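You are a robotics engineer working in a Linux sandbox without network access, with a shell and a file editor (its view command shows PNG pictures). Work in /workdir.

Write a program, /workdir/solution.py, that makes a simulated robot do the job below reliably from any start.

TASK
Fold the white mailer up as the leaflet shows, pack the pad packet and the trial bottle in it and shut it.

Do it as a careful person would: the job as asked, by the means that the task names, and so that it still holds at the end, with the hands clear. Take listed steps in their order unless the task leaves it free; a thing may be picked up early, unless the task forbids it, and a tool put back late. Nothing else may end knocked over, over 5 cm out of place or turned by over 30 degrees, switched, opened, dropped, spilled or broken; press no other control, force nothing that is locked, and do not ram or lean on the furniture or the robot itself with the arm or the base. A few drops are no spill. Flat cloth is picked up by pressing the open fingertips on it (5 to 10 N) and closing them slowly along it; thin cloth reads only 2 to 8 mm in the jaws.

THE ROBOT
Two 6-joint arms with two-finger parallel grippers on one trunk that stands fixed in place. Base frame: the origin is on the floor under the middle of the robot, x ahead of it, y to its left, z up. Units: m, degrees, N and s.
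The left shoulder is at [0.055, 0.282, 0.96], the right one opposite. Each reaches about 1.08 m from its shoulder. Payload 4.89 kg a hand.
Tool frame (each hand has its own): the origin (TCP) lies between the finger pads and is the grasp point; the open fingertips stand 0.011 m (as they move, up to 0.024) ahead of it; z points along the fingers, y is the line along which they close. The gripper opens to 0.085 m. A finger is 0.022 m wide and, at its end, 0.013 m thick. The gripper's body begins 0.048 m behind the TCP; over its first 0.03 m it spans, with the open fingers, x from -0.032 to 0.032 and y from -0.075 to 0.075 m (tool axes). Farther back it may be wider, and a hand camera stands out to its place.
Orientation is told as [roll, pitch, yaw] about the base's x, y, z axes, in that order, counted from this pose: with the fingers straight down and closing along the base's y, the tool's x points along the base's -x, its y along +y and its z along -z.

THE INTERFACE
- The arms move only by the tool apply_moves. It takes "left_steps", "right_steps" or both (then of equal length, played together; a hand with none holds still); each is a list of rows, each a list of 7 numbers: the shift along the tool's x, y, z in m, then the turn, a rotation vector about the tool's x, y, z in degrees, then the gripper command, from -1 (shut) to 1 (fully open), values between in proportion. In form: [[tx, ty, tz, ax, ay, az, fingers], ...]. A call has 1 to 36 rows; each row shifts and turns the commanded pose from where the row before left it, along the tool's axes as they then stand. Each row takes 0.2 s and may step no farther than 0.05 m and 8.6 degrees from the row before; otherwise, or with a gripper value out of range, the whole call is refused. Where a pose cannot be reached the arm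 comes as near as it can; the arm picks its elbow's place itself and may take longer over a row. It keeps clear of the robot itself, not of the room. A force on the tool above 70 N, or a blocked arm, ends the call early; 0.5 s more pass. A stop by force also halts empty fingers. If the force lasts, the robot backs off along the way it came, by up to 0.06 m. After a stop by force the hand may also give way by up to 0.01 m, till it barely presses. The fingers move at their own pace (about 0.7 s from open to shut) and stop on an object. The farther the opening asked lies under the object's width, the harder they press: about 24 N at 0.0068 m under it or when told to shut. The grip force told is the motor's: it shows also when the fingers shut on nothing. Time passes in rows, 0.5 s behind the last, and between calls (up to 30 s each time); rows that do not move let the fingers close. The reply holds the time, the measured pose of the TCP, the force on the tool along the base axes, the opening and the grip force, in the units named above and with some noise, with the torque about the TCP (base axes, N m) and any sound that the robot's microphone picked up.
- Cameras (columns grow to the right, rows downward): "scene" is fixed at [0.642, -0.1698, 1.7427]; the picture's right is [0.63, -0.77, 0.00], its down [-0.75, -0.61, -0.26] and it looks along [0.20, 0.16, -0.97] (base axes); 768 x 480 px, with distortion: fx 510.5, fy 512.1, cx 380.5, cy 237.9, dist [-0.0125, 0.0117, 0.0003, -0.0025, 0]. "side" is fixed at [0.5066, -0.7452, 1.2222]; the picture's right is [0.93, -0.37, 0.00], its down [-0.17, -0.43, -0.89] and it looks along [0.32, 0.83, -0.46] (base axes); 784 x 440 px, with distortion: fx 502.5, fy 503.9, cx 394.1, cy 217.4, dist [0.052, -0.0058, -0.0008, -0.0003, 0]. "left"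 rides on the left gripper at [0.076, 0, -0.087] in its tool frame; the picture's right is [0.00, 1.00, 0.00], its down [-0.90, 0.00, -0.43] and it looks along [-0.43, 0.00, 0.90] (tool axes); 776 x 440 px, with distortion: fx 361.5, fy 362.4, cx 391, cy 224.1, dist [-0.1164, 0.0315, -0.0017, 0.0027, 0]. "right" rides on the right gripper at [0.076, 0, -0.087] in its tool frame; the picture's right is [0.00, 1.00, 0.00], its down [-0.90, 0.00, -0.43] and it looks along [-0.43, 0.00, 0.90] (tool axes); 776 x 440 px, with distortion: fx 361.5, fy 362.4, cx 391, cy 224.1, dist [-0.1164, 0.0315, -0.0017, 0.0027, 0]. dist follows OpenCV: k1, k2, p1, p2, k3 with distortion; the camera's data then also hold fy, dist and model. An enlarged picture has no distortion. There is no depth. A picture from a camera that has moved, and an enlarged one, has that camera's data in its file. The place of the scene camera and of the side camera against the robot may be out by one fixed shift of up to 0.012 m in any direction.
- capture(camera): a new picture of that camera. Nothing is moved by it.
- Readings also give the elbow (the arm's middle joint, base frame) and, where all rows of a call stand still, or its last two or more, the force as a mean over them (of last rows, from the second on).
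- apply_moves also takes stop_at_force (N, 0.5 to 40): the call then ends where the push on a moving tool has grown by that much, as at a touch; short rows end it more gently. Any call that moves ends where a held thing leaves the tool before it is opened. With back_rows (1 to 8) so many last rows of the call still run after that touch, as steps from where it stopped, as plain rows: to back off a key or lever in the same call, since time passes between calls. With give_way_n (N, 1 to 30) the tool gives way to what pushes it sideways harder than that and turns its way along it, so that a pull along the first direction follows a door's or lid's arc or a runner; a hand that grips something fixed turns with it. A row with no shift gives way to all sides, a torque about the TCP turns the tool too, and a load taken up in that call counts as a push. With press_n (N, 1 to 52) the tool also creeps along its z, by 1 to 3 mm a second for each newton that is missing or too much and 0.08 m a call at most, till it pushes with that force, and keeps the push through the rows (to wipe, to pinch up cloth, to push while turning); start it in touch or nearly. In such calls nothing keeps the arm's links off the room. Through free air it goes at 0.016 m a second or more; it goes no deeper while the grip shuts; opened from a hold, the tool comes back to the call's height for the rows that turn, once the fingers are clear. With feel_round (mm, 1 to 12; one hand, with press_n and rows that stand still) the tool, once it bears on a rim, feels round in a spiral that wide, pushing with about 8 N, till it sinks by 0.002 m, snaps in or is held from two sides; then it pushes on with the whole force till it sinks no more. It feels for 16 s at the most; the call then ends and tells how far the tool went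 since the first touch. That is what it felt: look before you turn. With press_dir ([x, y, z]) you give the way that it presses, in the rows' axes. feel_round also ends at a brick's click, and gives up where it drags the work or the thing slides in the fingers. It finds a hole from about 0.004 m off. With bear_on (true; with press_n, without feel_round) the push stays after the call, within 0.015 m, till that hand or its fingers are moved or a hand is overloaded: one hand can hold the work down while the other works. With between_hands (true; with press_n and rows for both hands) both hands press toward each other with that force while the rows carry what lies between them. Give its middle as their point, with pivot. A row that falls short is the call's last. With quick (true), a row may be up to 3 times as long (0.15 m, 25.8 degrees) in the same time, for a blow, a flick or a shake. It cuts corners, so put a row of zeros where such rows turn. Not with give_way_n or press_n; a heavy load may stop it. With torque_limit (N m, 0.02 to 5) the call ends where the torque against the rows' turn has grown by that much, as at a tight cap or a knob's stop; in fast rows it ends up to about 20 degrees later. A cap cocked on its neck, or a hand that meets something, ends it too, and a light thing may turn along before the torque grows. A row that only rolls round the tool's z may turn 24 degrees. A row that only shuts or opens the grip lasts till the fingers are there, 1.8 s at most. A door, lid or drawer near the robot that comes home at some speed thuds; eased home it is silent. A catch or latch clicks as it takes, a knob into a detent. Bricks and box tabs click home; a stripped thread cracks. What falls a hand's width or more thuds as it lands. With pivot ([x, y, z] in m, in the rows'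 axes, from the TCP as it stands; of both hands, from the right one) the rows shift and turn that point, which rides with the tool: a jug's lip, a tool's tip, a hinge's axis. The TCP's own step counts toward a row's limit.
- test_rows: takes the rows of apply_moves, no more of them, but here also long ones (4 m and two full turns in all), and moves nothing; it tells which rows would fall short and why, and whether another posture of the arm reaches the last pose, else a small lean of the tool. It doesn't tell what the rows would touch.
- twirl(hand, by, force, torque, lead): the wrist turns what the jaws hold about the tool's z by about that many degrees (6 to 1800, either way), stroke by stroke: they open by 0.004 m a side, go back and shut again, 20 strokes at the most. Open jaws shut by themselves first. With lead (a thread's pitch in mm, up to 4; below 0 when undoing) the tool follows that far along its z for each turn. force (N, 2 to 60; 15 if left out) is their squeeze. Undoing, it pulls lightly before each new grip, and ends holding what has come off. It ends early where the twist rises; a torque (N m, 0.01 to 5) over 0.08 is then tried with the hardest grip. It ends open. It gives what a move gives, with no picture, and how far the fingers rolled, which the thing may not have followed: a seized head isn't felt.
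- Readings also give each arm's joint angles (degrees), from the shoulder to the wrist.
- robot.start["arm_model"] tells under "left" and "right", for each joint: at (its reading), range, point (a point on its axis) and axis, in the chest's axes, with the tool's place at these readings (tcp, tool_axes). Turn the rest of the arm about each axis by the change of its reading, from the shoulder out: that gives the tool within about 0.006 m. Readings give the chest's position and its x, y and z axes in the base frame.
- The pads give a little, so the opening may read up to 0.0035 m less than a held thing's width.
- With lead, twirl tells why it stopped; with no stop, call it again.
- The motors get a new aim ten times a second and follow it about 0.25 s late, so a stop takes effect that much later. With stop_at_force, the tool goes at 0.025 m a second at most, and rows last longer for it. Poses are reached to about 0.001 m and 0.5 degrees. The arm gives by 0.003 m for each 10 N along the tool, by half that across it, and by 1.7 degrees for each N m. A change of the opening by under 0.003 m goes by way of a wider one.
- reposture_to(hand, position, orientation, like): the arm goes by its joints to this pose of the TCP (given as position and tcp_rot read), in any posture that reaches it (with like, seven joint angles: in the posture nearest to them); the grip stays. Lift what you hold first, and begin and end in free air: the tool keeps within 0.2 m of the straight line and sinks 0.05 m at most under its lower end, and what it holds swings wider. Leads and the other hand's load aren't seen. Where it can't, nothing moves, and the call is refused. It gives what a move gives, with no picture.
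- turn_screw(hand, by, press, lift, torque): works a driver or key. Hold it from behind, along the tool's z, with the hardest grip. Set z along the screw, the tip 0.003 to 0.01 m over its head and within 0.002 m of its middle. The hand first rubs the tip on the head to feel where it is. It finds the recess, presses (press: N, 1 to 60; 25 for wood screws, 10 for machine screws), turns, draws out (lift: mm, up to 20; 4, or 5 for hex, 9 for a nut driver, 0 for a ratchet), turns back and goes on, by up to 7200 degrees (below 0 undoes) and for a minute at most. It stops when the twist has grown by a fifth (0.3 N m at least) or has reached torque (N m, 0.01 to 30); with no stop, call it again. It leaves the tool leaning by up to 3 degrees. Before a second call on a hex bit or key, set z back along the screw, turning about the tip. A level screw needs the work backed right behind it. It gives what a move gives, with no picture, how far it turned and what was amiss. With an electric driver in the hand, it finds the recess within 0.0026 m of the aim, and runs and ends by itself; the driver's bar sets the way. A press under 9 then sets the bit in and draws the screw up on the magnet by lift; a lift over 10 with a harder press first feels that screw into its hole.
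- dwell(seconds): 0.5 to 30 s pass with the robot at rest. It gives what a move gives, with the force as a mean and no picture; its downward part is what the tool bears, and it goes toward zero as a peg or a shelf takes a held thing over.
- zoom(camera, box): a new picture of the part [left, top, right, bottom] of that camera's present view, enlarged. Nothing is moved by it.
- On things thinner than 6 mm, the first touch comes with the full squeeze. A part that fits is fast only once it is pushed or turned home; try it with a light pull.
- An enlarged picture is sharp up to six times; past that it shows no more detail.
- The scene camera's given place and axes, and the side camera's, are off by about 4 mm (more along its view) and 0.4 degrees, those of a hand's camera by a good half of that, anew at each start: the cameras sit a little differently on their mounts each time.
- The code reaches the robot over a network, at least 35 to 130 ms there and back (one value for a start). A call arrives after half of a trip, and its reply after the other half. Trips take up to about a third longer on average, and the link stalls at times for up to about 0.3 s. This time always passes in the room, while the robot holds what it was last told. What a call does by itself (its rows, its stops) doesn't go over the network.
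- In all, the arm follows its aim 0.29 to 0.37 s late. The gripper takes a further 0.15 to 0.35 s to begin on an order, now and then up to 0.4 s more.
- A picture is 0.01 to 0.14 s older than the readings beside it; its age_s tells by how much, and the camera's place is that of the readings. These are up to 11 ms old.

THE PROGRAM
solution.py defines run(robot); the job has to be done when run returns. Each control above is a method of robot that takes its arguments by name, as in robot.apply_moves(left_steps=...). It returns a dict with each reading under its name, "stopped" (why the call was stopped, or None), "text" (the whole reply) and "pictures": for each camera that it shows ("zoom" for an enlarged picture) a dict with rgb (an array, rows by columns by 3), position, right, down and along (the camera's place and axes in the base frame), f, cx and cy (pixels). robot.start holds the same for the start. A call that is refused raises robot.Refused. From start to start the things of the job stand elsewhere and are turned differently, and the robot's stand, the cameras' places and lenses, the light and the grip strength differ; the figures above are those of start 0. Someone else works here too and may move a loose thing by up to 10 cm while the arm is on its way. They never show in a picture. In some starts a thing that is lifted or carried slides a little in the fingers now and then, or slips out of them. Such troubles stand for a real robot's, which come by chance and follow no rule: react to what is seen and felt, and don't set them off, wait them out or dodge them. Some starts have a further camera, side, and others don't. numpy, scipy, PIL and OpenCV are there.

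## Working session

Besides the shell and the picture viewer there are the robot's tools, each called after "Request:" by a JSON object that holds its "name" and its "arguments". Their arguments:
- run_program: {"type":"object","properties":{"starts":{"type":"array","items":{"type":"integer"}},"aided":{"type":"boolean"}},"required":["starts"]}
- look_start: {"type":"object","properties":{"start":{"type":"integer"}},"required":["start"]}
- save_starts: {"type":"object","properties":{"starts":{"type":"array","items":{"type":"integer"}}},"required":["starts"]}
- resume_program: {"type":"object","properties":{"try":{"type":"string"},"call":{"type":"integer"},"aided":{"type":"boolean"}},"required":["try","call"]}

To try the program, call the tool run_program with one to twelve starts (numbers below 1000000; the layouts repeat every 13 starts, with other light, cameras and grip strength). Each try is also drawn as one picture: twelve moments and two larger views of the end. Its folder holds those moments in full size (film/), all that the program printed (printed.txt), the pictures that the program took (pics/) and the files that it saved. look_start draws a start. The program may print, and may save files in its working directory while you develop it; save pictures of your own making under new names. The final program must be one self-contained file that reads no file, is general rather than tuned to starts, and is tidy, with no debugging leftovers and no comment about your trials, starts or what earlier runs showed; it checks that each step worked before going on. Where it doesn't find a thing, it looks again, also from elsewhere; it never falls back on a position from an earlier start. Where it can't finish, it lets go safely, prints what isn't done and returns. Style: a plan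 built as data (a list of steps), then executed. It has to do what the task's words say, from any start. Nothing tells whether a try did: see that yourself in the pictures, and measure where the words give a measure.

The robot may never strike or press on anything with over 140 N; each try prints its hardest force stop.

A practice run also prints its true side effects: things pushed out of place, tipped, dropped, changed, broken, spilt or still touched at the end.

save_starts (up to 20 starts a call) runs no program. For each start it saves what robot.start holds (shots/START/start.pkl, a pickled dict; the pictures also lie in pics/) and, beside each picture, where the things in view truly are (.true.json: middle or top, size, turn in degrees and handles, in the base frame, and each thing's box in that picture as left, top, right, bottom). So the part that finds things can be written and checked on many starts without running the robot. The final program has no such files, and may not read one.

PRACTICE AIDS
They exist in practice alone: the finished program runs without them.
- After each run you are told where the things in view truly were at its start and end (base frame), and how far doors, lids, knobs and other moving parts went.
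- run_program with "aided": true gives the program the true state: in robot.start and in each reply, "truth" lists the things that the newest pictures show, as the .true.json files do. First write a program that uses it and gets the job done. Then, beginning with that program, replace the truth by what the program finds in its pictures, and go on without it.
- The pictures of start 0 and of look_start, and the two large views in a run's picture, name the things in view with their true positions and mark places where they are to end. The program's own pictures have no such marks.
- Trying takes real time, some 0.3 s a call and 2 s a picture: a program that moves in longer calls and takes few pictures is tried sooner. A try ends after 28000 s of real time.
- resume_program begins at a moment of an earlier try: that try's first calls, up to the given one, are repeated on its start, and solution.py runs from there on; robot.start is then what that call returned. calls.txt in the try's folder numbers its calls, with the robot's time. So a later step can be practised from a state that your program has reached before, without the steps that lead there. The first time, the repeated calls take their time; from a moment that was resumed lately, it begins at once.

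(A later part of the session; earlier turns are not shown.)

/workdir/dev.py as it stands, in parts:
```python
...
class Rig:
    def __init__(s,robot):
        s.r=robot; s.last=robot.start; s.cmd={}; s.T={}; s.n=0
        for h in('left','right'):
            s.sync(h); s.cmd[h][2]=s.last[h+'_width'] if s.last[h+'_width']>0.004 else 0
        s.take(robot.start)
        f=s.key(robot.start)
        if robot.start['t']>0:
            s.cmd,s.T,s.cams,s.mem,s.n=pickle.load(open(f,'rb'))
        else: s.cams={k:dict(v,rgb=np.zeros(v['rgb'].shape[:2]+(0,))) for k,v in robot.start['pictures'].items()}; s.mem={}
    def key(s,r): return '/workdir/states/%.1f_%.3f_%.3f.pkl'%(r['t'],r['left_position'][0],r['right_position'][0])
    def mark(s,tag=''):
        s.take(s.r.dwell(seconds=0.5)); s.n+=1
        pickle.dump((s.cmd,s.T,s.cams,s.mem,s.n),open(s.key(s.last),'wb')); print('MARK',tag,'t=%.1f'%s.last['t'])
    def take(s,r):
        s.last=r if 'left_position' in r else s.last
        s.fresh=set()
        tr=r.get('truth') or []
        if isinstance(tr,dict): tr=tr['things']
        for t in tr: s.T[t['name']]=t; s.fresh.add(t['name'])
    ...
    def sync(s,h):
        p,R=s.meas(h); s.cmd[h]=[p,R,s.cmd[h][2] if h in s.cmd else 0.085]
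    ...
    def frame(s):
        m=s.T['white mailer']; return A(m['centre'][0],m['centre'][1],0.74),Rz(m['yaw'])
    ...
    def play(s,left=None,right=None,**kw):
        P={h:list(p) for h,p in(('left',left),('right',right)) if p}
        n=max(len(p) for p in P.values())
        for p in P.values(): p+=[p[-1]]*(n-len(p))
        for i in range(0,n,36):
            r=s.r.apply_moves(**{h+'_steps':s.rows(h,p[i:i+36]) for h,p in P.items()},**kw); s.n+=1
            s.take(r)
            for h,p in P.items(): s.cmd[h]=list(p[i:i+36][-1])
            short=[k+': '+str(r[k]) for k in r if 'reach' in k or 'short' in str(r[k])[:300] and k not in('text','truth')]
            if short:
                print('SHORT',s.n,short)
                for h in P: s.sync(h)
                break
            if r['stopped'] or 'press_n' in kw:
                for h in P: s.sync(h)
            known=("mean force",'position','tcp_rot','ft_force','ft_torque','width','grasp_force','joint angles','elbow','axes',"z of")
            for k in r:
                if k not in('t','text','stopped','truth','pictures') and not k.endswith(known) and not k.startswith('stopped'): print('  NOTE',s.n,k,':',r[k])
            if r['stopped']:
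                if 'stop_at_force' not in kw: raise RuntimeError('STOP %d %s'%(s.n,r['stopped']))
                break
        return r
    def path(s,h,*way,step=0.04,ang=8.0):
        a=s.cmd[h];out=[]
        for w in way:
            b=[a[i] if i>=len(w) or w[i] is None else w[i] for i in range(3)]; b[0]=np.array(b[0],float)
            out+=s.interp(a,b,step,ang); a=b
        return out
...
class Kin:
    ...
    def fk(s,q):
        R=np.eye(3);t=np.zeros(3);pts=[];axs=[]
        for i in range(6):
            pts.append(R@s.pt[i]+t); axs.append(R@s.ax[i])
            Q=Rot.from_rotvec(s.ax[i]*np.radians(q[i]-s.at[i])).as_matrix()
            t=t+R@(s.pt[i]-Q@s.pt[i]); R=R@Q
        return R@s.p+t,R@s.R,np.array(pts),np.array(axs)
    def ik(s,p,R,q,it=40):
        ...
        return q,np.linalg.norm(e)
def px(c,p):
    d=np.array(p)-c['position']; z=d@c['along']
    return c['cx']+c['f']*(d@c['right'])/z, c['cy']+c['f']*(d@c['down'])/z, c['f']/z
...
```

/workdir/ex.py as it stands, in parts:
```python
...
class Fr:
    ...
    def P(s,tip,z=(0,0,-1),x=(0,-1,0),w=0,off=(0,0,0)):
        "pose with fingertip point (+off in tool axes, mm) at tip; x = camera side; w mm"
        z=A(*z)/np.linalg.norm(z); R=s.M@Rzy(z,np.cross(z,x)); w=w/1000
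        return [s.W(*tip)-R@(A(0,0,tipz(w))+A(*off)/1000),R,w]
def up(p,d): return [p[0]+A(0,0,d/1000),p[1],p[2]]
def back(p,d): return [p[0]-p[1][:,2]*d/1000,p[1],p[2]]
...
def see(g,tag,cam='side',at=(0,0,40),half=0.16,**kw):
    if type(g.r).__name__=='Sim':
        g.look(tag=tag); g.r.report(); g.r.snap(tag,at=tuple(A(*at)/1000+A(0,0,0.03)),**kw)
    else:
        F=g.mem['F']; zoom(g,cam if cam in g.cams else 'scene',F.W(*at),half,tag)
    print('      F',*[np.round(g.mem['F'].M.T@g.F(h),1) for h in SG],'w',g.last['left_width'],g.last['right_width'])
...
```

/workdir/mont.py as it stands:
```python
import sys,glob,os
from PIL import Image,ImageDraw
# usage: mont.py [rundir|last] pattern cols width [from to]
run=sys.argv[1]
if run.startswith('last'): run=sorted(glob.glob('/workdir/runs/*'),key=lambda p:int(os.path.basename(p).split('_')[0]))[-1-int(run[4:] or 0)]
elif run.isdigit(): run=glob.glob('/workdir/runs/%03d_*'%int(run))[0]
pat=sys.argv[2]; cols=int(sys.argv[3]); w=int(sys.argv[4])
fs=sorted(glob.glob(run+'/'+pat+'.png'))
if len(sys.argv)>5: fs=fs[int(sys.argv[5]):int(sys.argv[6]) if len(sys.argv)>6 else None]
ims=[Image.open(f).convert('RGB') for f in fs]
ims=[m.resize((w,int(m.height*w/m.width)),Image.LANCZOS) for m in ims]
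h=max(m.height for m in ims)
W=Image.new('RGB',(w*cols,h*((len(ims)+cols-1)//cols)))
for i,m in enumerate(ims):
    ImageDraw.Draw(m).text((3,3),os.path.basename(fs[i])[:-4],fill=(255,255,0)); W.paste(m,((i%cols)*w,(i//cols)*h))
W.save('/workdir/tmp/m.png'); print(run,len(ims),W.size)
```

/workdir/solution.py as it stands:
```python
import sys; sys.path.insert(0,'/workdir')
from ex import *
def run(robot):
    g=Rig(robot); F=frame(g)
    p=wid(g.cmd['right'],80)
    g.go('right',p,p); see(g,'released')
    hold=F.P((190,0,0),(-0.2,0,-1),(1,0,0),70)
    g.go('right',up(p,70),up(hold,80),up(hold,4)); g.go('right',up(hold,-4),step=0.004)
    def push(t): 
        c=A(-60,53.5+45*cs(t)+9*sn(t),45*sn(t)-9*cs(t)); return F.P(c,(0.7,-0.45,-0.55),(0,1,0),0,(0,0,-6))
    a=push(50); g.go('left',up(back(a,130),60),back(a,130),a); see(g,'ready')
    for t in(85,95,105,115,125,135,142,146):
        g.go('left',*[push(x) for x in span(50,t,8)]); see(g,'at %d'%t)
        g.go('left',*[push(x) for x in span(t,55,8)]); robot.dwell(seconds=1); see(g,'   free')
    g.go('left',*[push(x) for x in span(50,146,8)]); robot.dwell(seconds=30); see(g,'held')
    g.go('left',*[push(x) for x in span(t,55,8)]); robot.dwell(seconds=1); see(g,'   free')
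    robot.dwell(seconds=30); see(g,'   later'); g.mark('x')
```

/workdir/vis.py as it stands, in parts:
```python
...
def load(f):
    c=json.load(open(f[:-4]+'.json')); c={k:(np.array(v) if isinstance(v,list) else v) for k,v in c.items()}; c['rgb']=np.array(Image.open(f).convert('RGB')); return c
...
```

Request:
{"name": "resume_program", "arguments": {"try": "014_start4", "call": 26, "aided": true}}

```text
start 4: the program crashed; ended at 50 s after 0 calls; force stops 0; side effects: mailer front is still touched; picture: runs/015_start4/film.png
truly, at the start (base frame, m): white mailer middle [0.749, 0.106, 0.741], turned -92.0 degrees; pad packet middle [0.916, 0.352, 0.749], turned -1.0 degrees; white mailer inside top [0.753, 0.106, 0.742], turned -92.0 degrees; trial bottle middle [0.661, -0.228, 0.75], turned -73.0 degrees; white mailer right front ear middle [0.662, 0.002, 0.741], turned to -0.0 degrees (shut 90.0, open 0.0); white mailer right inner wall middle [0.743, -0.08, 0.741], turned to 0.0 degrees (shut 90.0, open 0.0); white mailer right wall top middle [0.744, -0.046, 0.741], turned to 0.0 degrees (shut 90.0, open 0.0); white mailer right outer wall middle [0.745, -0.012, 0.741], turned to -0.0 degrees (shut 90.0, open 0.0); white mailer front wall middle [0.664, 0.109, 0.741], turned to 0.0 degrees (shut 90.0, open 0.0); white mailer right back ear middle [0.829, -0.003, 0.741], turned to 0.0 degrees (shut 90.0, open 0.0)
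truly, at the end (base frame, m): white mailer middle [0.659, 0.109, 0.741], turned -88.0 degrees; pad packet middle [0.916, 0.352, 0.749], turned -1.0 degrees; white mailer inside top [0.663, 0.109, 0.742], turned -88.0 degrees; trial bottle middle [0.661, -0.228, 0.75], turned -73.0 degrees; white mailer front wall middle [0.605, 0.107, 0.773], turned to 89.5 degrees (shut 90.0, open 0.0); white mailer right front ear middle [0.609, 0.0, 0.771], turned to 0.1 degrees (shut 90.0, open 0.0); white mailer right outer wall middle [0.663, -0.009, 0.741], turned to 0.6 degrees (shut 90.0, open 0.0); white mailer right wall top middle [0.664, -0.043, 0.742], turned to -0.3 degrees (shut 90.0, open 0.0); white mailer back wall middle [0.724, 0.111, 0.771], turned to 68.0 degrees (shut 90.0, open 0.0); white mailer right back ear middle [0.727, 0.004, 0.769], turned to 0.5 degrees (shut 90.0, open 0.0); white mailer right inner wall middle [0.665, -0.077, 0.742], turned to 0.4 degrees (shut 90.0, open 0.0); white mailer left front ear middle [0.601, 0.214, 0.771], turned to 0.1 degrees (shut 90.0, open 0.0); white mailer right lid wing middle [0.759, 0.011, 0.85], turned to 0.5 degrees (shut 90.0, open 0.0); white mailer lid middle [0.756, 0.112, 0.849], turned to -0.1 degrees (shut 90.0, open 0.0); white mailer left outer wall middle [0.654, 0.227, 0.741], turned to 0.5 degrees (shut 90.0, open 0.0); white mailer left back ear middle [0.72, 0.218, 0.769], turned to 0.0 degrees (shut 90.0, open 0.0)
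truly, parts that move: white mailer right front ear turns from 90 (shut) to 0 (open) degrees: -0 at the start, -0 to 0.1 on the way, 0.1 at the end; white mailer right inner wall turns from 90 (shut) to 0 (open) degrees: 0 at the start, 0 to 0.4 on the way, 0.4 at the end; white mailer right wall top turns from 90 (shut) to 0 (open) degrees: 0 at the start, -0.4 to 0 on the way, -0.3 at the end; white mailer right outer wall turns from 90 (shut) to 0 (open) degrees: -0 at the start, -4 to 0.6 on the way, 0.6 at the end; white mailer front wall turns from 90 (shut) to 0 (open) degrees: 0 at the start, -59.1 to 89.5 on the way, 89.5 at the end; white mailer right back ear turns from 90 (shut) to 0 (open) degrees: 0 at the start, -1.5 to 0.5 on the way, 0.5 at the end; white mailer left back ear turns from 90 (shut) to 0 (open) degrees: 0 at the start, 0 to 0.1 on the way, 0 at the end; white mailer left inner wall turns from 90 (shut) to 0 (open) degrees: 0 at the start, 0 to 0.1 on the way, 0.1 at the end
Traceback (most recent call last):
  File "solution.py", line 4, in run
    g=Rig(robot); F=frame(g)
  File "/workdir/dev.py", line 24, in __init__
    s.cmd,s.T,s.cams,s.mem,s.n=pickle.load(open(f,'rb'))
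                                           ~~~~^^^^^^^^
FileNotFoundError: [Errno 2] No such file or directory: '/workdir/states/50.0_0.844_0.606.pkl'
```

```bash
cd /workdir && ls states && python3 - <<'E'
s=open('dev.py').read()
s=s.replace("""        f=s.key(robot.start)
        if robot.start['t']>0:
""","""        if robot.start['t']>0:
            import glob,os
            num=lambda f:np.array(os.path.basename(f)[:-4].split('_'),float)
            k=num(s.key(robot.start))
            f=min(glob.glob('/workdir/states/*.pkl'),key=lambda f:(round(np.linalg.norm((num(f)-k)/[0.03*k[0]+1,0.004,0.004])/2),-os.path.getmtime(f)))
""")
open('dev.py','w').write(s)
E
```

```text
11.2_0.717_0.716.pkl
19.4_0.710_0.547.pkl
50.2_0.843_0.607.pkl
```

Request:
{"name": "resume_program", "arguments": {"try": "014_start4", "call": 26, "aided": true}}

```text
start 4: the program ran to its end; ended at 154 s after 55 calls; force stops 0; side effects: mailer right inner is still touched; picture: runs/016_start4/film.png
truly, at the start (base frame, m): white mailer middle [0.749, 0.106, 0.741], turned -92.0 degrees; pad packet middle [0.916, 0.352, 0.749], turned -1.0 degrees; white mailer inside top [0.753, 0.106, 0.742], turned -92.0 degrees; trial bottle middle [0.661, -0.228, 0.75], turned -73.0 degrees; white mailer right front ear middle [0.662, 0.002, 0.741], turned to -0.0 degrees (shut 90.0, open 0.0); white mailer right inner wall middle [0.743, -0.08, 0.741], turned to 0.0 degrees (shut 90.0, open 0.0); white mailer right wall top middle [0.744, -0.046, 0.741], turned to 0.0 degrees (shut 90.0, open 0.0); white mailer right outer wall middle [0.745, -0.012, 0.741], turned to -0.0 degrees (shut 90.0, open 0.0); white mailer front wall middle [0.664, 0.109, 0.741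], turned to 0.0 degrees (shut 90.0, open 0.0); white mailer right back ear middle [0.829, -0.003, 0.741], turned to 0.0 degrees (shut 90.0, open 0.0)
truly, at the end (base frame, m): white mailer middle [0.686, 0.109, 0.741], turned -87.0 degrees; pad packet middle [0.916, 0.352, 0.749], turned -1.0 degrees; white mailer inside top [0.69, 0.109, 0.742], turned -87.0 degrees; trial bottle middle [0.661, -0.228, 0.75], turned -73.0 degrees; white mailer right inner wall middle [0.695, -0.077, 0.741], turned to 0.3 degrees (shut 90.0, open 0.0); white mailer left lid wing middle [0.775, 0.215, 0.851], turned to 0.1 degrees (shut 90.0, open 0.0); white mailer right wall top middle [0.693, -0.043, 0.741], turned to -0.3 degrees (shut 90.0, open 0.0); white mailer right outer wall middle [0.692, -0.009, 0.741], turned to 0.0 degrees (shut 90.0, open 0.0); white mailer right front ear middle [0.617, -0.001, 0.763], turned to 0.1 degrees (shut 90.0, open 0.0); white mailer left back ear middle [0.745, 0.219, 0.77], turned to 0.0 degrees (shut 90.0, open 0.0); white mailer right back ear middle [0.755, 0.005, 0.77], turned to 0.4 degrees (shut 90.0, open 0.0); white mailer lid middle [0.78, 0.114, 0.85], turned to -0.1 degrees (shut 90.0, open 0.0); white mailer left wall top middle [0.679, 0.261, 0.741], turned to -0.1 degrees (shut 90.0, open 0.0); white mailer tuck flap middle [0.807, 0.115, 0.927], turned to 0.1 degrees (shut 90.0, open 0.0); white mailer left outer wall middle [0.681, 0.227, 0.741], turned to 0.2 degrees (shut 90.0, open 0.0); white mailer left inner wall middle [0.677, 0.295, 0.741], turned to 0.1 degrees (shut 90.0, open 0.0)
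truly, parts that move: white mailer right front ear turns from 90 (shut) to 0 (open) degrees: -0 at the start, -0 to 0.1 on the way, 0.1 at the end; white mailer right inner wall turns from 90 (shut) to 0 (open) degrees: 0 at the start, 0 to 0.4 on the way, 0.3 at the end; white mailer right wall top turns from 90 (shut) to 0 (open) degrees: 0 at the start, -0.3 to 0 on the way, -0.3 at the end; white mailer right outer wall turns from 90 (shut) to 0 (open) degrees: -0 at the start, -0 to 0.6 on the way, 0 at the end; white mailer front wall turns from 90 (shut) to 0 (open) degrees: 0 at the start, 0 to 89.5 on the way, 46.4 at the end; white mailer right back ear turns from 90 (shut) to 0 (open) degrees: 0 at the start, 0 to 0.5 on the way, 0.4 at the end; white mailer back wall turns from 90 (shut) to 0 (open) degrees: 68 at the start, 68 to 69.9 on the way, 69.9 at the end; white mailer left front ear turns from 90 (shut) to 0 (open) degrees: 0.1 at the start, 0.1 to 0.1 on the way, 0.1 at the end
0002 0.0723
SHORT 50 ['left hand out of reach, approached as far as the arm can: row 1 (row 1: joint 6 at its end (1 is at the shoulder); short by 0.027 m and 7.0 degrees)']
   free z#51 [0.686, 0.109, 0.741] -87.0 0 
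      F [-0.3 -0.9  0.2] [-1.1  0.6 11.6] w 0.0002 0.0723
SHORT 52 ['left hand out of reach, approached as far as the arm can: row 1 (row 1: joint 6 at its end (1 is at the shoulder); short by 0.023 m and 7.0 degrees)']
at 135 z#53 [0.686, 0.109, 0.741] -87.0 0 
      F [-0.1  0.5  0.3] [-0.8  0.9 12.2] w 0.0002 0.0723
SHORT 54 ['left hand out of reach, approached as far as the arm can: row 1 (row 1: joint 6 at its end (1 is at the shoulder); short by 0.027 m and 7.0 degrees)']
   free z#55 [0.686, 0.109, 0.741] -87.0 0 
      F [-0.5 -0.7 -0.3] [-1.   0.7 11.9] w 0.0002 0.0723
SHORT 56 ['left hand out of reach, approached as far as the arm can: row 1 (row 1: joint 6 at its end (1 is at the shoulder); short by 0.023 m and 7.0 degrees)']
at 142 z#57 [0.686, 0.109, 0.741] -87.0 0 
      F [-0.7  0.2  0.2] [-1.1  1.4 12. ] w 0.0002 0.0723
SHORT 58 ['left hand out of reach, approached as far as the arm can: row 1 (row 1: joint 6 at its end (1 is at the shoulder); short by 0.028 m and 6.0 degrees)']
   free z#59 [0.686, 0.109, 0.741] -87.0 0 
      F [ 0.9  0.6 -0.3] [-0.8  0.2 12.8] w 0.0002 0.0723
SHORT 60 ['left hand out of reach, approached as far as the arm can: row 1 (row 1: joint 6 at its end (1 is at the shoulder); short by 0.021 m and 6.0 degrees)']
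at 146 z#61 [0.686, 0.109, 0.741] -87.0 0 
      F [ 0.6  0.1 -0.4] [-0.7  1.1 12.8] w 0.0002 0.0723
SHORT 62 ['left hand out of reach, approached as far as the arm can: row 1 (row 1: joint 6 at its end (1 is at the shoulder); short by 0.028 m and 6.0 degrees)']
   free z#63 [0.686, 0.109, 0.741] -87.0 0 
      F [ 0.5  0.2 -0.2] [-1.3  1.4 12.4] w 0.0002 0.0723
SHORT 64 ['left hand out of reach, approached as far as the arm can: row 1 (row 1: joint 6 at its end (1 is at the shoulder); short by 0.019 m and 6.0 degrees)']
held z#65 [0.686, 0.109, 0.741] -87.0 0 
      F [ 0.1 -0.2 -0.9] [-0.9  0.6 12.2] w 0.0002 0.0723
SHORT 66 ['left hand out of reach, approached as far as the arm can: row 1 (row 1: joint 6 at its end (1 is at the shoulder); short by 0.027 m and 6.0 degrees)']
   free z#67 [0.686, 0.109, 0.741] -87.0 0 
      F [-0.1 -0.2 -0.1] [-0.9  0.3 12.1] w 0.0002 0.0723
   later z#68 [0.686, 0.109, 0.741] -87.0 0 
      F [-0.1 -0.2 -0.1] [-0.9  0.3 12.1] w 0.0002 0.0723
MARK x t=153.9
```

```bash
cd /workdir && head -12 runs/016*/printed.txt | cut -c1-200; python3 mont.py last 'film/*' 3 500 0 6
```

```text
released z#27 [0.686, 0.109, 0.741] -87.0 0 Bw=70 Fw=46
      F [-0.2  0.  -0.2] [ 0.2 -0.6  0.5] w 0.0002 0.0808
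SHORT 30 ['left hand out of reach, approached as far as the arm can: row 10 (row 10: joint 6 at its end (1 is at the shoulder); short by 0.006 m and 6.0 degrees)']
ready z#31 [0.686, 0.109, 0.741] -87.0 0 Fw=46
      F [1.3 0.4 1.4] [ 0.   0.8 12.4] w 0.0002 0.0728
SHORT 32 ['left hand out of reach, approached as far as the arm can: row 1 (row 1: joint 6 at its end (1 is at the shoulder); short by 0.032 m and 7.0 degrees)']
at 85 z#33 [0.686, 0.109, 0.741] -87.0 0 Fw=46
      F [0.5 0.6 1.3] [-0.6  1.2 12.3] w 0.0002 0.0723
SHORT 34 ['left hand out of reach, approached as far as the arm can: row 1 (row 1: joint 6 at its end (1 is at the shoulder); short by 0.031 m and 7.0 degrees)']
   free z#35 [0.686, 0.109, 0.741] -87.0 0 Fw=46
      F [ 0.1  1.  -0.5] [-0.5  0.6 12.8] w 0.0002 0.0723
SHORT 36 ['left hand out of reach, approached as far as the arm can: row 1 (row 1: joint 6 at its end (1 is at the shoulder); short by 0.03 m and 7.0 degrees)']
/workdir/runs/016_start4 6 (1500, 624)
```

View /workdir/tmp/m.png

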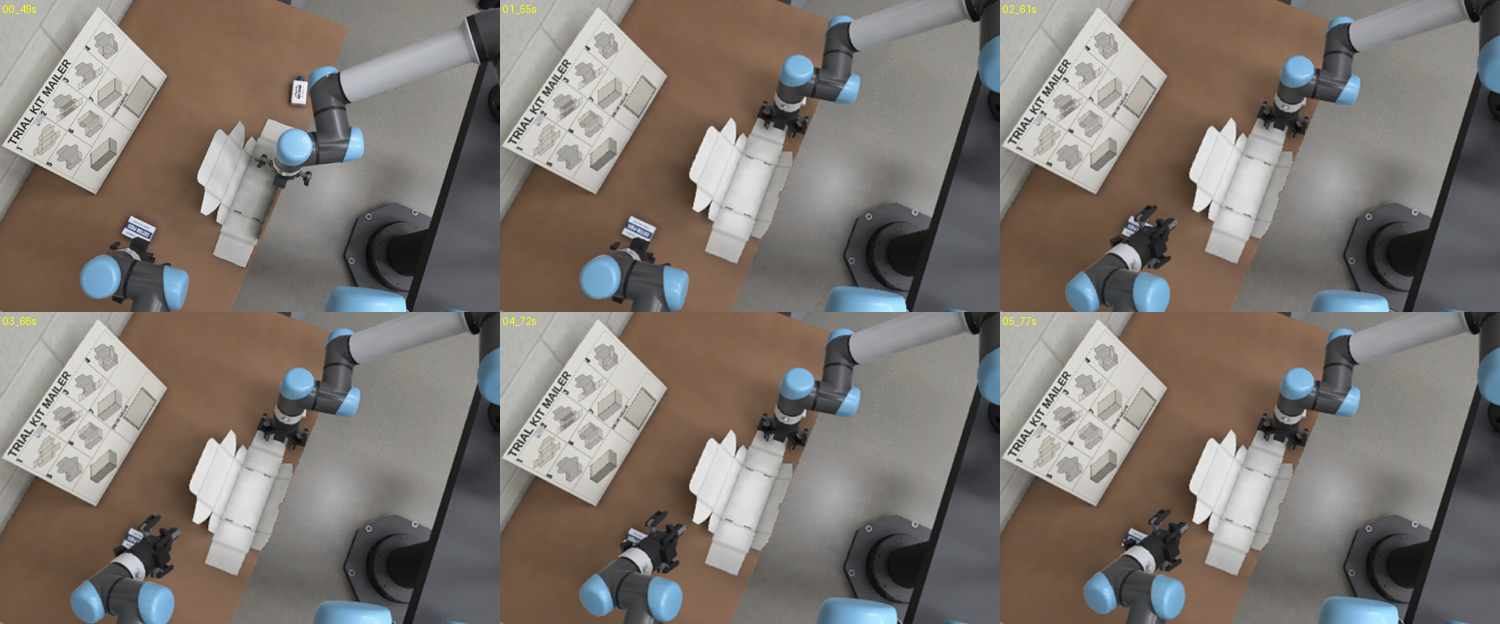

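```bash
cd /workdir && python3 - <<'E'
s=open('dev.py').read()
s=s.replace("""        for i in range(0,n,36):
            r=s.r""","""        for h,p in P.items():
            q=np.delete(s.last[h+'_joint angles'],2)
            for j,(a,b,_) in enumerate(p):
                q,e=s.kin[h].ik(a,b,q)
                if e>0.002: raise RuntimeError('UNREACH %s row %d/%d %s %s e=%.3f'%(h,j,n,np.round(a,3),np.round(q),e))
        for i in range(0,n,36):
            r=s.r""")
s=s.replace("""                for h in P: s.sync(h)
                break
            if r['stopped'] or""","""                raise RuntimeError('short')
            if r['stopped'] or""")
s=s.replace("""        s.take(robot.start)
""","""        s.take(robot.start); st=pickle.load(open('/workdir/shots/0/start.pkl','rb')); s.kin={h:Kin(st,h) for h in('left','right')}
""")
open('dev.py','w').write(s)
s=open('solution.py').read()
s=s.replace("see(g,'released')","see(g,'released'); F=frame(g)").replace("(0,1,0),0,(0,0,-6)","(-0.3,0.6,0.6),0,(0,0,-6)")
open('solution.py','w').write(s)
E
python3 -c "
import pickle,numpy as np
for i in range(13):
    s=pickle.load(open('shots/%d/start.pkl'%i,'rb')); m=s['arm_model']['left']; print(s['chest position'],m['point'][0],m['point'][1], s['left_position'])
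"
```

```text
[-0.0001, -0.0001, 0.96] [0.06, 0.42, 0.0] [0.0546, 0.2821, 0.0] [0.601, 0.2647, 0.9812]
[0.0002, -0.0, 0.9599] [0.06, 0.42, 0.0] [0.0303, 0.2852, 0.0] [0.5894, 0.1661, 1.0171]
[-0.0, -0.0002, 0.9601] [0.06, 0.42, 0.0] [0.0554, 0.2821, 0.0] [0.5744, 0.2686, 1.0802]
[-0.0001, 0.0, 0.9601] [0.06, 0.42, 0.0] [0.0207, 0.2877, 0.0] [0.5436, 0.1362, 1.0639]
[0.0, -0.0001, 0.9599] [0.06, 0.42, 0.0] [0.1781, 0.3486, 0.0] [0.3577, 0.6528, 1.0366]
[0.0001, 0.0001, 0.9601] [0.06, 0.42, 0.0] [0.058, 0.282, 0.0] [0.6551, 0.2775, 1.0195]
[-0.0001, -0.0001, 0.9601] [0.06, 0.42, 0.0] [0.0835, 0.284, 0.0] [0.5784, 0.3734, 1.0777]
[0.0003, -0.0, 0.9601] [0.06, 0.42, 0.0] [0.0571, 0.282, 0.0] [0.5928, 0.2745, 1.0702]
[-0.0001, 0.0, 0.9601] [0.06, 0.42, 0.0] [0.0338, 0.2845, 0.0] [0.6287, 0.1734, 0.9968]
[-0.0, 0.0001, 0.96] [0.06, 0.42, 0.0] [0.0395, 0.2835, 0.0] [0.577, 0.207, 1.0504]
[-0.0, -0.0001, 0.9601] [0.06, 0.42, 0.0] [0.158, 0.3228, 0.0] [0.4154, 0.5879, 1.1318]
[0.0001, 0.0001, 0.9601] [0.06, 0.42, 0.0] [0.0628, 0.282, 0.0] [0.668, 0.298, 1.0289]
[-0.0001, -0.0, 0.9601] [0.06, 0.42, 0.0] [0.0626, 0.282, 0.0] [0.6822, 0.2974, 1.0255]
```

Request:
{"name": "resume_program", "arguments": {"try": "014_start4", "call": 26, "aided": true}}

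```text
start 4: the program crashed; ended at 57 s after 4 calls; force stops 0; side effects: mailer right inner is still touched; picture: runs/017_start4/film.png
truly, at the start (base frame, m): white mailer middle [0.749, 0.106, 0.741], turned -92.0 degrees; pad packet middle [0.916, 0.352, 0.749], turned -1.0 degrees; white mailer inside top [0.753, 0.106, 0.742], turned -92.0 degrees; trial bottle middle [0.661, -0.228, 0.75], turned -73.0 degrees; white mailer right front ear middle [0.662, 0.002, 0.741], turned to -0.0 degrees (shut 90.0, open 0.0); white mailer right inner wall middle [0.743, -0.08, 0.741], turned to 0.0 degrees (shut 90.0, open 0.0); white mailer right wall top middle [0.744, -0.046, 0.741], turned to 0.0 degrees (shut 90.0, open 0.0); white mailer right outer wall middle [0.745, -0.012, 0.741], turned to -0.0 degrees (shut 90.0, open 0.0); white mailer front wall middle [0.664, 0.109, 0.741], turned to 0.0 degrees (shut 90.0, open 0.0); white mailer right back ear middle [0.829, -0.003, 0.741], turned to 0.0 degrees (shut 90.0, open 0.0)
truly, at the end (base frame, m): white mailer middle [0.685, 0.11, 0.741], turned -88.0 degrees; pad packet middle [0.916, 0.352, 0.749], turned -1.0 degrees; white mailer inside top [0.689, 0.11, 0.742], turned -88.0 degrees; trial bottle middle [0.661, -0.228, 0.75], turned -73.0 degrees; white mailer right inner wall middle [0.692, -0.076, 0.741], turned to 0.3 degrees (shut 90.0, open 0.0); white mailer right wall top middle [0.69, -0.042, 0.741], turned to -0.3 degrees (shut 90.0, open 0.0); white mailer right outer wall middle [0.689, -0.008, 0.741], turned to -0.0 degrees (shut 90.0, open 0.0); white mailer right back ear middle [0.752, 0.005, 0.77], turned to 0.5 degrees (shut 90.0, open 0.0);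 white mailer right front ear middle [0.614, 0.0, 0.763], turned to 0.1 degrees (shut 90.0, open 0.0); white mailer right lid wing middle [0.782, 0.012, 0.851], turned to 0.5 degrees (shut 90.0, open 0.0); white mailer left lid wing middle [0.775, 0.215, 0.851], turned to 0.1 degrees (shut 90.0, open 0.0); white mailer back wall middle [0.749, 0.112, 0.771], turned to 69.9 degrees (shut 90.0, open 0.0); white mailer front wall middle [0.61, 0.107, 0.764], turned to 46.5 degrees (shut 90.0, open 0.0); white mailer left back ear middle [0.745, 0.219, 0.77], turned to 0.0 degrees (shut 90.0, open 0.0); white mailer left inner wall middle [0.678, 0.296, 0.742], turned to 0.1 degrees (shut 90.0, open 0.0); white mailer lid middle [0.778, 0.113, 0.85], turned to -0.1 degrees (shut 90.0, open 0.0)
truly, parts that move: white mailer right front ear turns from 90 (shut) to 0 (open) degrees: -0 at the start, -0 to 0.1 on the way, 0.1 at the end; white mailer right inner wall turns from 90 (shut) to 0 (open) degrees: 0 at the start, 0 to 0.4 on the way, 0.3 at the end; white mailer right wall top turns from 90 (shut) to 0 (open) degrees: 0 at the start, -0.3 to 0 on the way, -0.3 at the end; white mailer right outer wall turns from 90 (shut) to 0 (open) degrees: -0 at the start, -0 to 0.6 on the way, -0 at the end; white mailer front wall turns from 90 (shut) to 0 (open) degrees: 0 at the start, 0 to 89.5 on the way, 46.5 at the end; white mailer right back ear turns from 90 (shut) to 0 (open) degrees: 0 at the start, 0 to 0.5 on the way, 0.5 at the end; white mailer back wall turns from 90 (shut) to 0 (open) degrees: 68 at the start, 68 to 69.9 on the way, 69.9 at the end; white mailer left front ear turns from 90 (shut) to 0 (open) degrees: 0.1 at the start, 0.1 to 0.1 on the way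, 0.1 at the end
released z#27 [0.685, 0.11, 0.741] -88.0 0 Bw=70 Fw=47
      F [-0.2  0.  -0.2] [ 0.2 -0.6  0.5] w 0.0002 0.0808
Traceback (most recent call last):
  File "solution.py", line 11, in run
    a=push(50); g.go('left',up(back(a,130),60),back(a,130),a); see(g,'ready')
                ~~~~^^^^^^^^^^^^^^^^^^^^^^^^^^^^^^^^^^^^^^^^^
  File "/workdir/dev.py", line 94, in go
    def go(s,h,*way,step=0.04,ang=8.0,**kw): return s.play(**{h:s.path(h,*way,step=step,ang=ang)},**kw)
                                                    ~~~~~~^^^^^^^^^^^^^^^^^^^^^^^^^^^^^^^^^^^^^^^^^^^^^
  File "/workdir/dev.py", line 70, in play
    if e>0.002: raise RuntimeError('UNREACH %s row %d/%d %s %s e=%.3f'%(h,j,n,np.round(a,3),np.round(q),e))
                ^^^^^^^^^^^^^^^^^^^^^^^^^^^^^^^^^^^^^^^^^^^^^^^^^^^^^^^^^^^^^^^^^^^^^^^^^^^^^^^^^^^^^^^^^^^
RuntimeError: UNREACH left row 9/25 [0.839 0.335 0.879] [ -16.   48.   67.  102.   50. -175.] e=0.037
```

```bash
cd /workdir && python3 - <<'E'
s=open('dev.py').read()
s=s.replace("""    def go(s,h""","""    def trip(s,h,*way,step=0.045,ang=8.0):
        "like path, but turns the way that keeps joint 6 in range"
        k=s.kin[h]; a=s.cmd[h]; out=[]; qa,_=k.ik(a[0],a[1],np.delete(s.last[h+'_joint angles'],2))
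        for b in way:
            b=[a[i] if i>=len(b) or b[i] is None else b[i] for i in range(3)]
            qb=k.solve(b[0],b[1]); n=max(1,int(np.ceil(np.linalg.norm(b[0]-a[0])/step)))
            while True:
                Rs=[a[1]]+[k.fk(qa+(qb-qa)*i/n)[1] for i in range(1,n)]+[b[1]]
                if max(Rot.from_matrix(x.T@y).magnitude() for x,y in zip(Rs,Rs[1:]))<np.radians(ang): break
                n+=1
            out+=[[a[0]+(b[0]-a[0])*i/n,Rs[i],b[2]] for i in range(1,n+1)]; a,qa=b,qb
        return out
    def to(s,h,*way,**kw): return s.play(**{h:s.trip(h,*way)},**kw)
    def go(s,h""")
s=s.replace("""def px(c,p):""","""    def solve(s,p,R):
        for q6 in(0,120,-120):
            q,e=s.ik(p,R,[0,30,90,120,90,q6],100)
            if e<0.001: return q
        raise RuntimeError('no ik %s %s'%(p,np.round(q)))
def px(c,p):""")
open('dev.py','w').write(s)
s=open('solution.py').read()
s=s.replace("g.go('left',up(back(a,130),60),back(a,130),a)","g.to('left',up(back(a,130),80),back(a,130),a)").replace("(-0.3,0.6,0.6)","(0,1,0)")
open('solution.py','w').write(s)
E
```

```text
(no output)
```

Request:
{"name": "resume_program", "arguments": {"try": "014_start4", "call": 26, "aided": true}}

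```text
start 4: the program ran to its end; ended at 197 s after 56 calls; force stops 0; side effects: mailer right inner is still touched; picture: runs/018_start4/film.png
truly, at the start (base frame, m): white mailer middle [0.749, 0.106, 0.741], turned -92.0 degrees; pad packet middle [0.916, 0.352, 0.749], turned -1.0 degrees; white mailer inside top [0.753, 0.106, 0.742], turned -92.0 degrees; trial bottle middle [0.661, -0.228, 0.75], turned -73.0 degrees; white mailer right front ear middle [0.662, 0.002, 0.741], turned to -0.0 degrees (shut 90.0, open 0.0); white mailer right inner wall middle [0.743, -0.08, 0.741], turned to 0.0 degrees (shut 90.0, open 0.0); white mailer right wall top middle [0.744, -0.046, 0.741], turned to 0.0 degrees (shut 90.0, open 0.0); white mailer right outer wall middle [0.745, -0.012, 0.741], turned to -0.0 degrees (shut 90.0, open 0.0); white mailer front wall middle [0.664, 0.109, 0.741], turned to 0.0 degrees (shut 90.0, open 0.0); white mailer right back ear middle [0.829, -0.003, 0.741], turned to 0.0 degrees (shut 90.0, open 0.0)
truly, at the end (base frame, m): white mailer middle [0.681, 0.109, 0.741], turned -86.0 degrees; pad packet middle [0.916, 0.352, 0.749], turned -1.0 degrees; white mailer inside top [0.685, 0.109, 0.742], turned -86.0 degrees; trial bottle middle [0.661, -0.228, 0.75], turned -73.0 degrees; white mailer right inner wall middle [0.695, -0.077, 0.741], turned to 0.3 degrees (shut 90.0, open 0.0); white mailer right wall top middle [0.692, -0.043, 0.741], turned to -0.3 degrees (shut 90.0, open 0.0); white mailer left back ear middle [0.729, 0.22, 0.771], turned to -1.0 degrees (shut 90.0, open 0.0); white mailer right outer wall middle [0.69, -0.009, 0.741], turned to -0.0 degrees (shut 90.0,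 open 0.0); white mailer back wall middle [0.737, 0.113, 0.773], turned to 85.4 degrees (shut 90.0, open 0.0); white mailer left lid wing middle [0.735, 0.215, 0.858], turned to 0.2 degrees (shut 90.0, open 0.0); white mailer right back ear middle [0.745, 0.006, 0.771], turned to -1.0 degrees (shut 90.0, open 0.0); white mailer lid middle [0.743, 0.113, 0.857], turned to 0.9 degrees (shut 90.0, open 0.0); white mailer right front ear middle [0.615, -0.003, 0.763], turned to 0.1 degrees (shut 90.0, open 0.0); white mailer left outer wall middle [0.672, 0.226, 0.741], turned to 0.0 degrees (shut 90.0, open 0.0); white mailer left wall top middle [0.67, 0.261, 0.741], turned to -0.0 degrees (shut 90.0, open 0.0); white mailer right lid wing middle [0.75, 0.012, 0.858], turned to 0.4 degrees (shut 90.0, open 0.0)
truly, parts that move: white mailer right front ear turns from 90 (shut) to 0 (open) degrees: -0 at the start, -0 to 0.1 on the way, 0.1 at the end; white mailer right inner wall turns from 90 (shut) to 0 (open) degrees: 0 at the start, 0 to 0.4 on the way, 0.3 at the end; white mailer right wall top turns from 90 (shut) to 0 (open) degrees: 0 at the start, -0.3 to 0 on the way, -0.3 at the end; white mailer right outer wall turns from 90 (shut) to 0 (open) degrees: -0 at the start, -0.1 to 0.6 on the way, -0 at the end; white mailer front wall turns from 90 (shut) to 0 (open) degrees: 0 at the start, 0 to 89.5 on the way, 46.4 at the end; white mailer right back ear turns from 90 (shut) to 0 (open) degrees: 0 at the start, -9.6 to 0.5 on the way, -1 at the end; white mailer back wall turns from 90 (shut) to 0 (open) degrees: 68 at the start, 68 to 145.3 on the way, 85.4 at the end; white mailer left front ear turns from 90 (shut) to 0 (open) degrees: 0.1 at the start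, 0.1 to 0.1 on the way, 0.1 at the end
released z#27 [0.686, 0.109, 0.741] -87.0 0 Bw=70 Fw=46
      F [-0.2  0.  -0.2] [ 0.2 -0.6  0.5] w 0.0002 0.0808
ready z#32 [0.687, 0.109, 0.741] -87.0 0 Bw=70
      F [0.5 0.6 1.3] [-0.  -0.9 15. ] w 0.0002 0.0716
at 85 z#34 [0.687, 0.109, 0.741] -87.0 0 Bw=91
      F [-1.2  1.7 -0.3] [-0.2 -0.8 14.8] w 0.0002 0.0716
   free z#36 [0.687, 0.109, 0.741] -87.0 0 Bw=84
      F [-1.1 -0.  -0.1] [-0.3 -1.7 15.8] w 0.0002 0.0716
at 95 z#38 [0.687, 0.109, 0.741] -87.0 0 Bw=102
      F [0.9 0.2 0.3] [-0.4 -1.2 15.7] w 0.0002 0.0716
   free z#40 [0.687, 0.109, 0.741] -87.0 0 Bw=84
      F [-0.1 -0.4  0. ] [-0.3 -1.4 14.1] w 0.0002 0.0716
at 105 z#42 [0.687, 0.109, 0.741] -87.0 0 Bw=114
      F [0.4 1.2 0.3] [-0.1 -0.8 15. ] w 0.0002 0.0716
   free z#44 [0.687, 0.109, 0.741] -87.0 0 Bw=84
      F [-0.  -0.6  0.2] [-0.8 -1.9 16.2] w 0.0002 0.0716
at 115 z#46 [0.686, 0.109, 0.741] -87.0 0 Bw=125 lid=1
      F [ 0.1  0.1 -0.3] [-0.3 -0.9 15.4] w 0.0002 0.0716
   free z#48 [0.686, 0.109, 0.741] -87.0 0 Bw=84 lid=1
      F [0.7 0.1 0.3] [-0.6 -1.4 16.1] w 0.0002 0.0716
at 125 z#50 [0.686, 0.109, 0.741] -87.0 0 Bw=134 lid=1
      F [0.6 0.9 1.1] [-1.  -2.1 15.6] w 0.0002 0.0716
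   free z#52 [0.686, 0.109, 0.741] -87.0 0 Bw=84 lid=1
      F [0.8 0.2 1.1] [-0.7 -0.4 15.2] w 0.0002 0.0716
at 135 z#54 [0.686, 0.109, 0.741] -87.0 0 Bw=140 LBe=-2 lid=1 RBe=-2
      F [-0.3  1.9  1.1] [ 0.2 -1.6 15.1] w 0.0002 0.0716
   free z#56 [0.686, 0.109, 0.741] -87.0 0 Bw=84 LBe=-1 lid=1 RBe=-1
      F [0.4 0.9 0.3] [ 1.  -1.7 14.6] w 0.0002 0.0716
at 142 z#58 [0.683, 0.109, 0.741] -86.0 0 Bw=143 LBe=-5 lid=1 RBe=-5
      F [0.8 3.7 3.5] [ 0.3 -1.1 15.2] w 0.0002 0.0716
   free z#60 [0.683, 0.109, 0.741] -86.0 0 Bw=84 LBe=-1 lid=1 RBe=-1
      F [-0.3  0.  -0.3] [-0.2 -2.3 14.3] w 0.0002 0.0716
at 146 z#62 [0.681, 0.109, 0.741] -86.0 0 Bw=144 LBe=-6 lid=1 RBe=-6
      F [1.1 3.8 5.7] [ 0.2 -1.4 15.2] w 0.0002 0.0716
   free z#64 [0.682, 0.109, 0.741] -86.0 0 Bw=84 LBe=-1 lid=1 RBe=-1
      F [0.1 0.5 0. ] [ 0.3 -0.9 14.3] w 0.0002 0.0716
held z#66 [0.681, 0.109, 0.741] -86.0 0 Bw=145 LBe=-10 lid=1 RBe=-10
      F [1.9 3.6 3.1] [ 0.9 -0.9 14.2] w 0.0002 0.0716
   free z#68 [0.681, 0.109, 0.741] -86.0 0 Bw=85 LBe=-1 lid=1 RBe=-1
      F [-0.  -0.3  0.2] [ 0.5 -0.8 14.8] w 0.0002 0.0716
   later z#69 [0.681, 0.109, 0.741] -86.0 0 Bw=85 LBe=-1 lid=1 RBe=-1
      F [-0.  -0.3  0.2] [ 0.5 -0.8 14.8] w 0.0002 0.0716
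MARK x t=196.6
```

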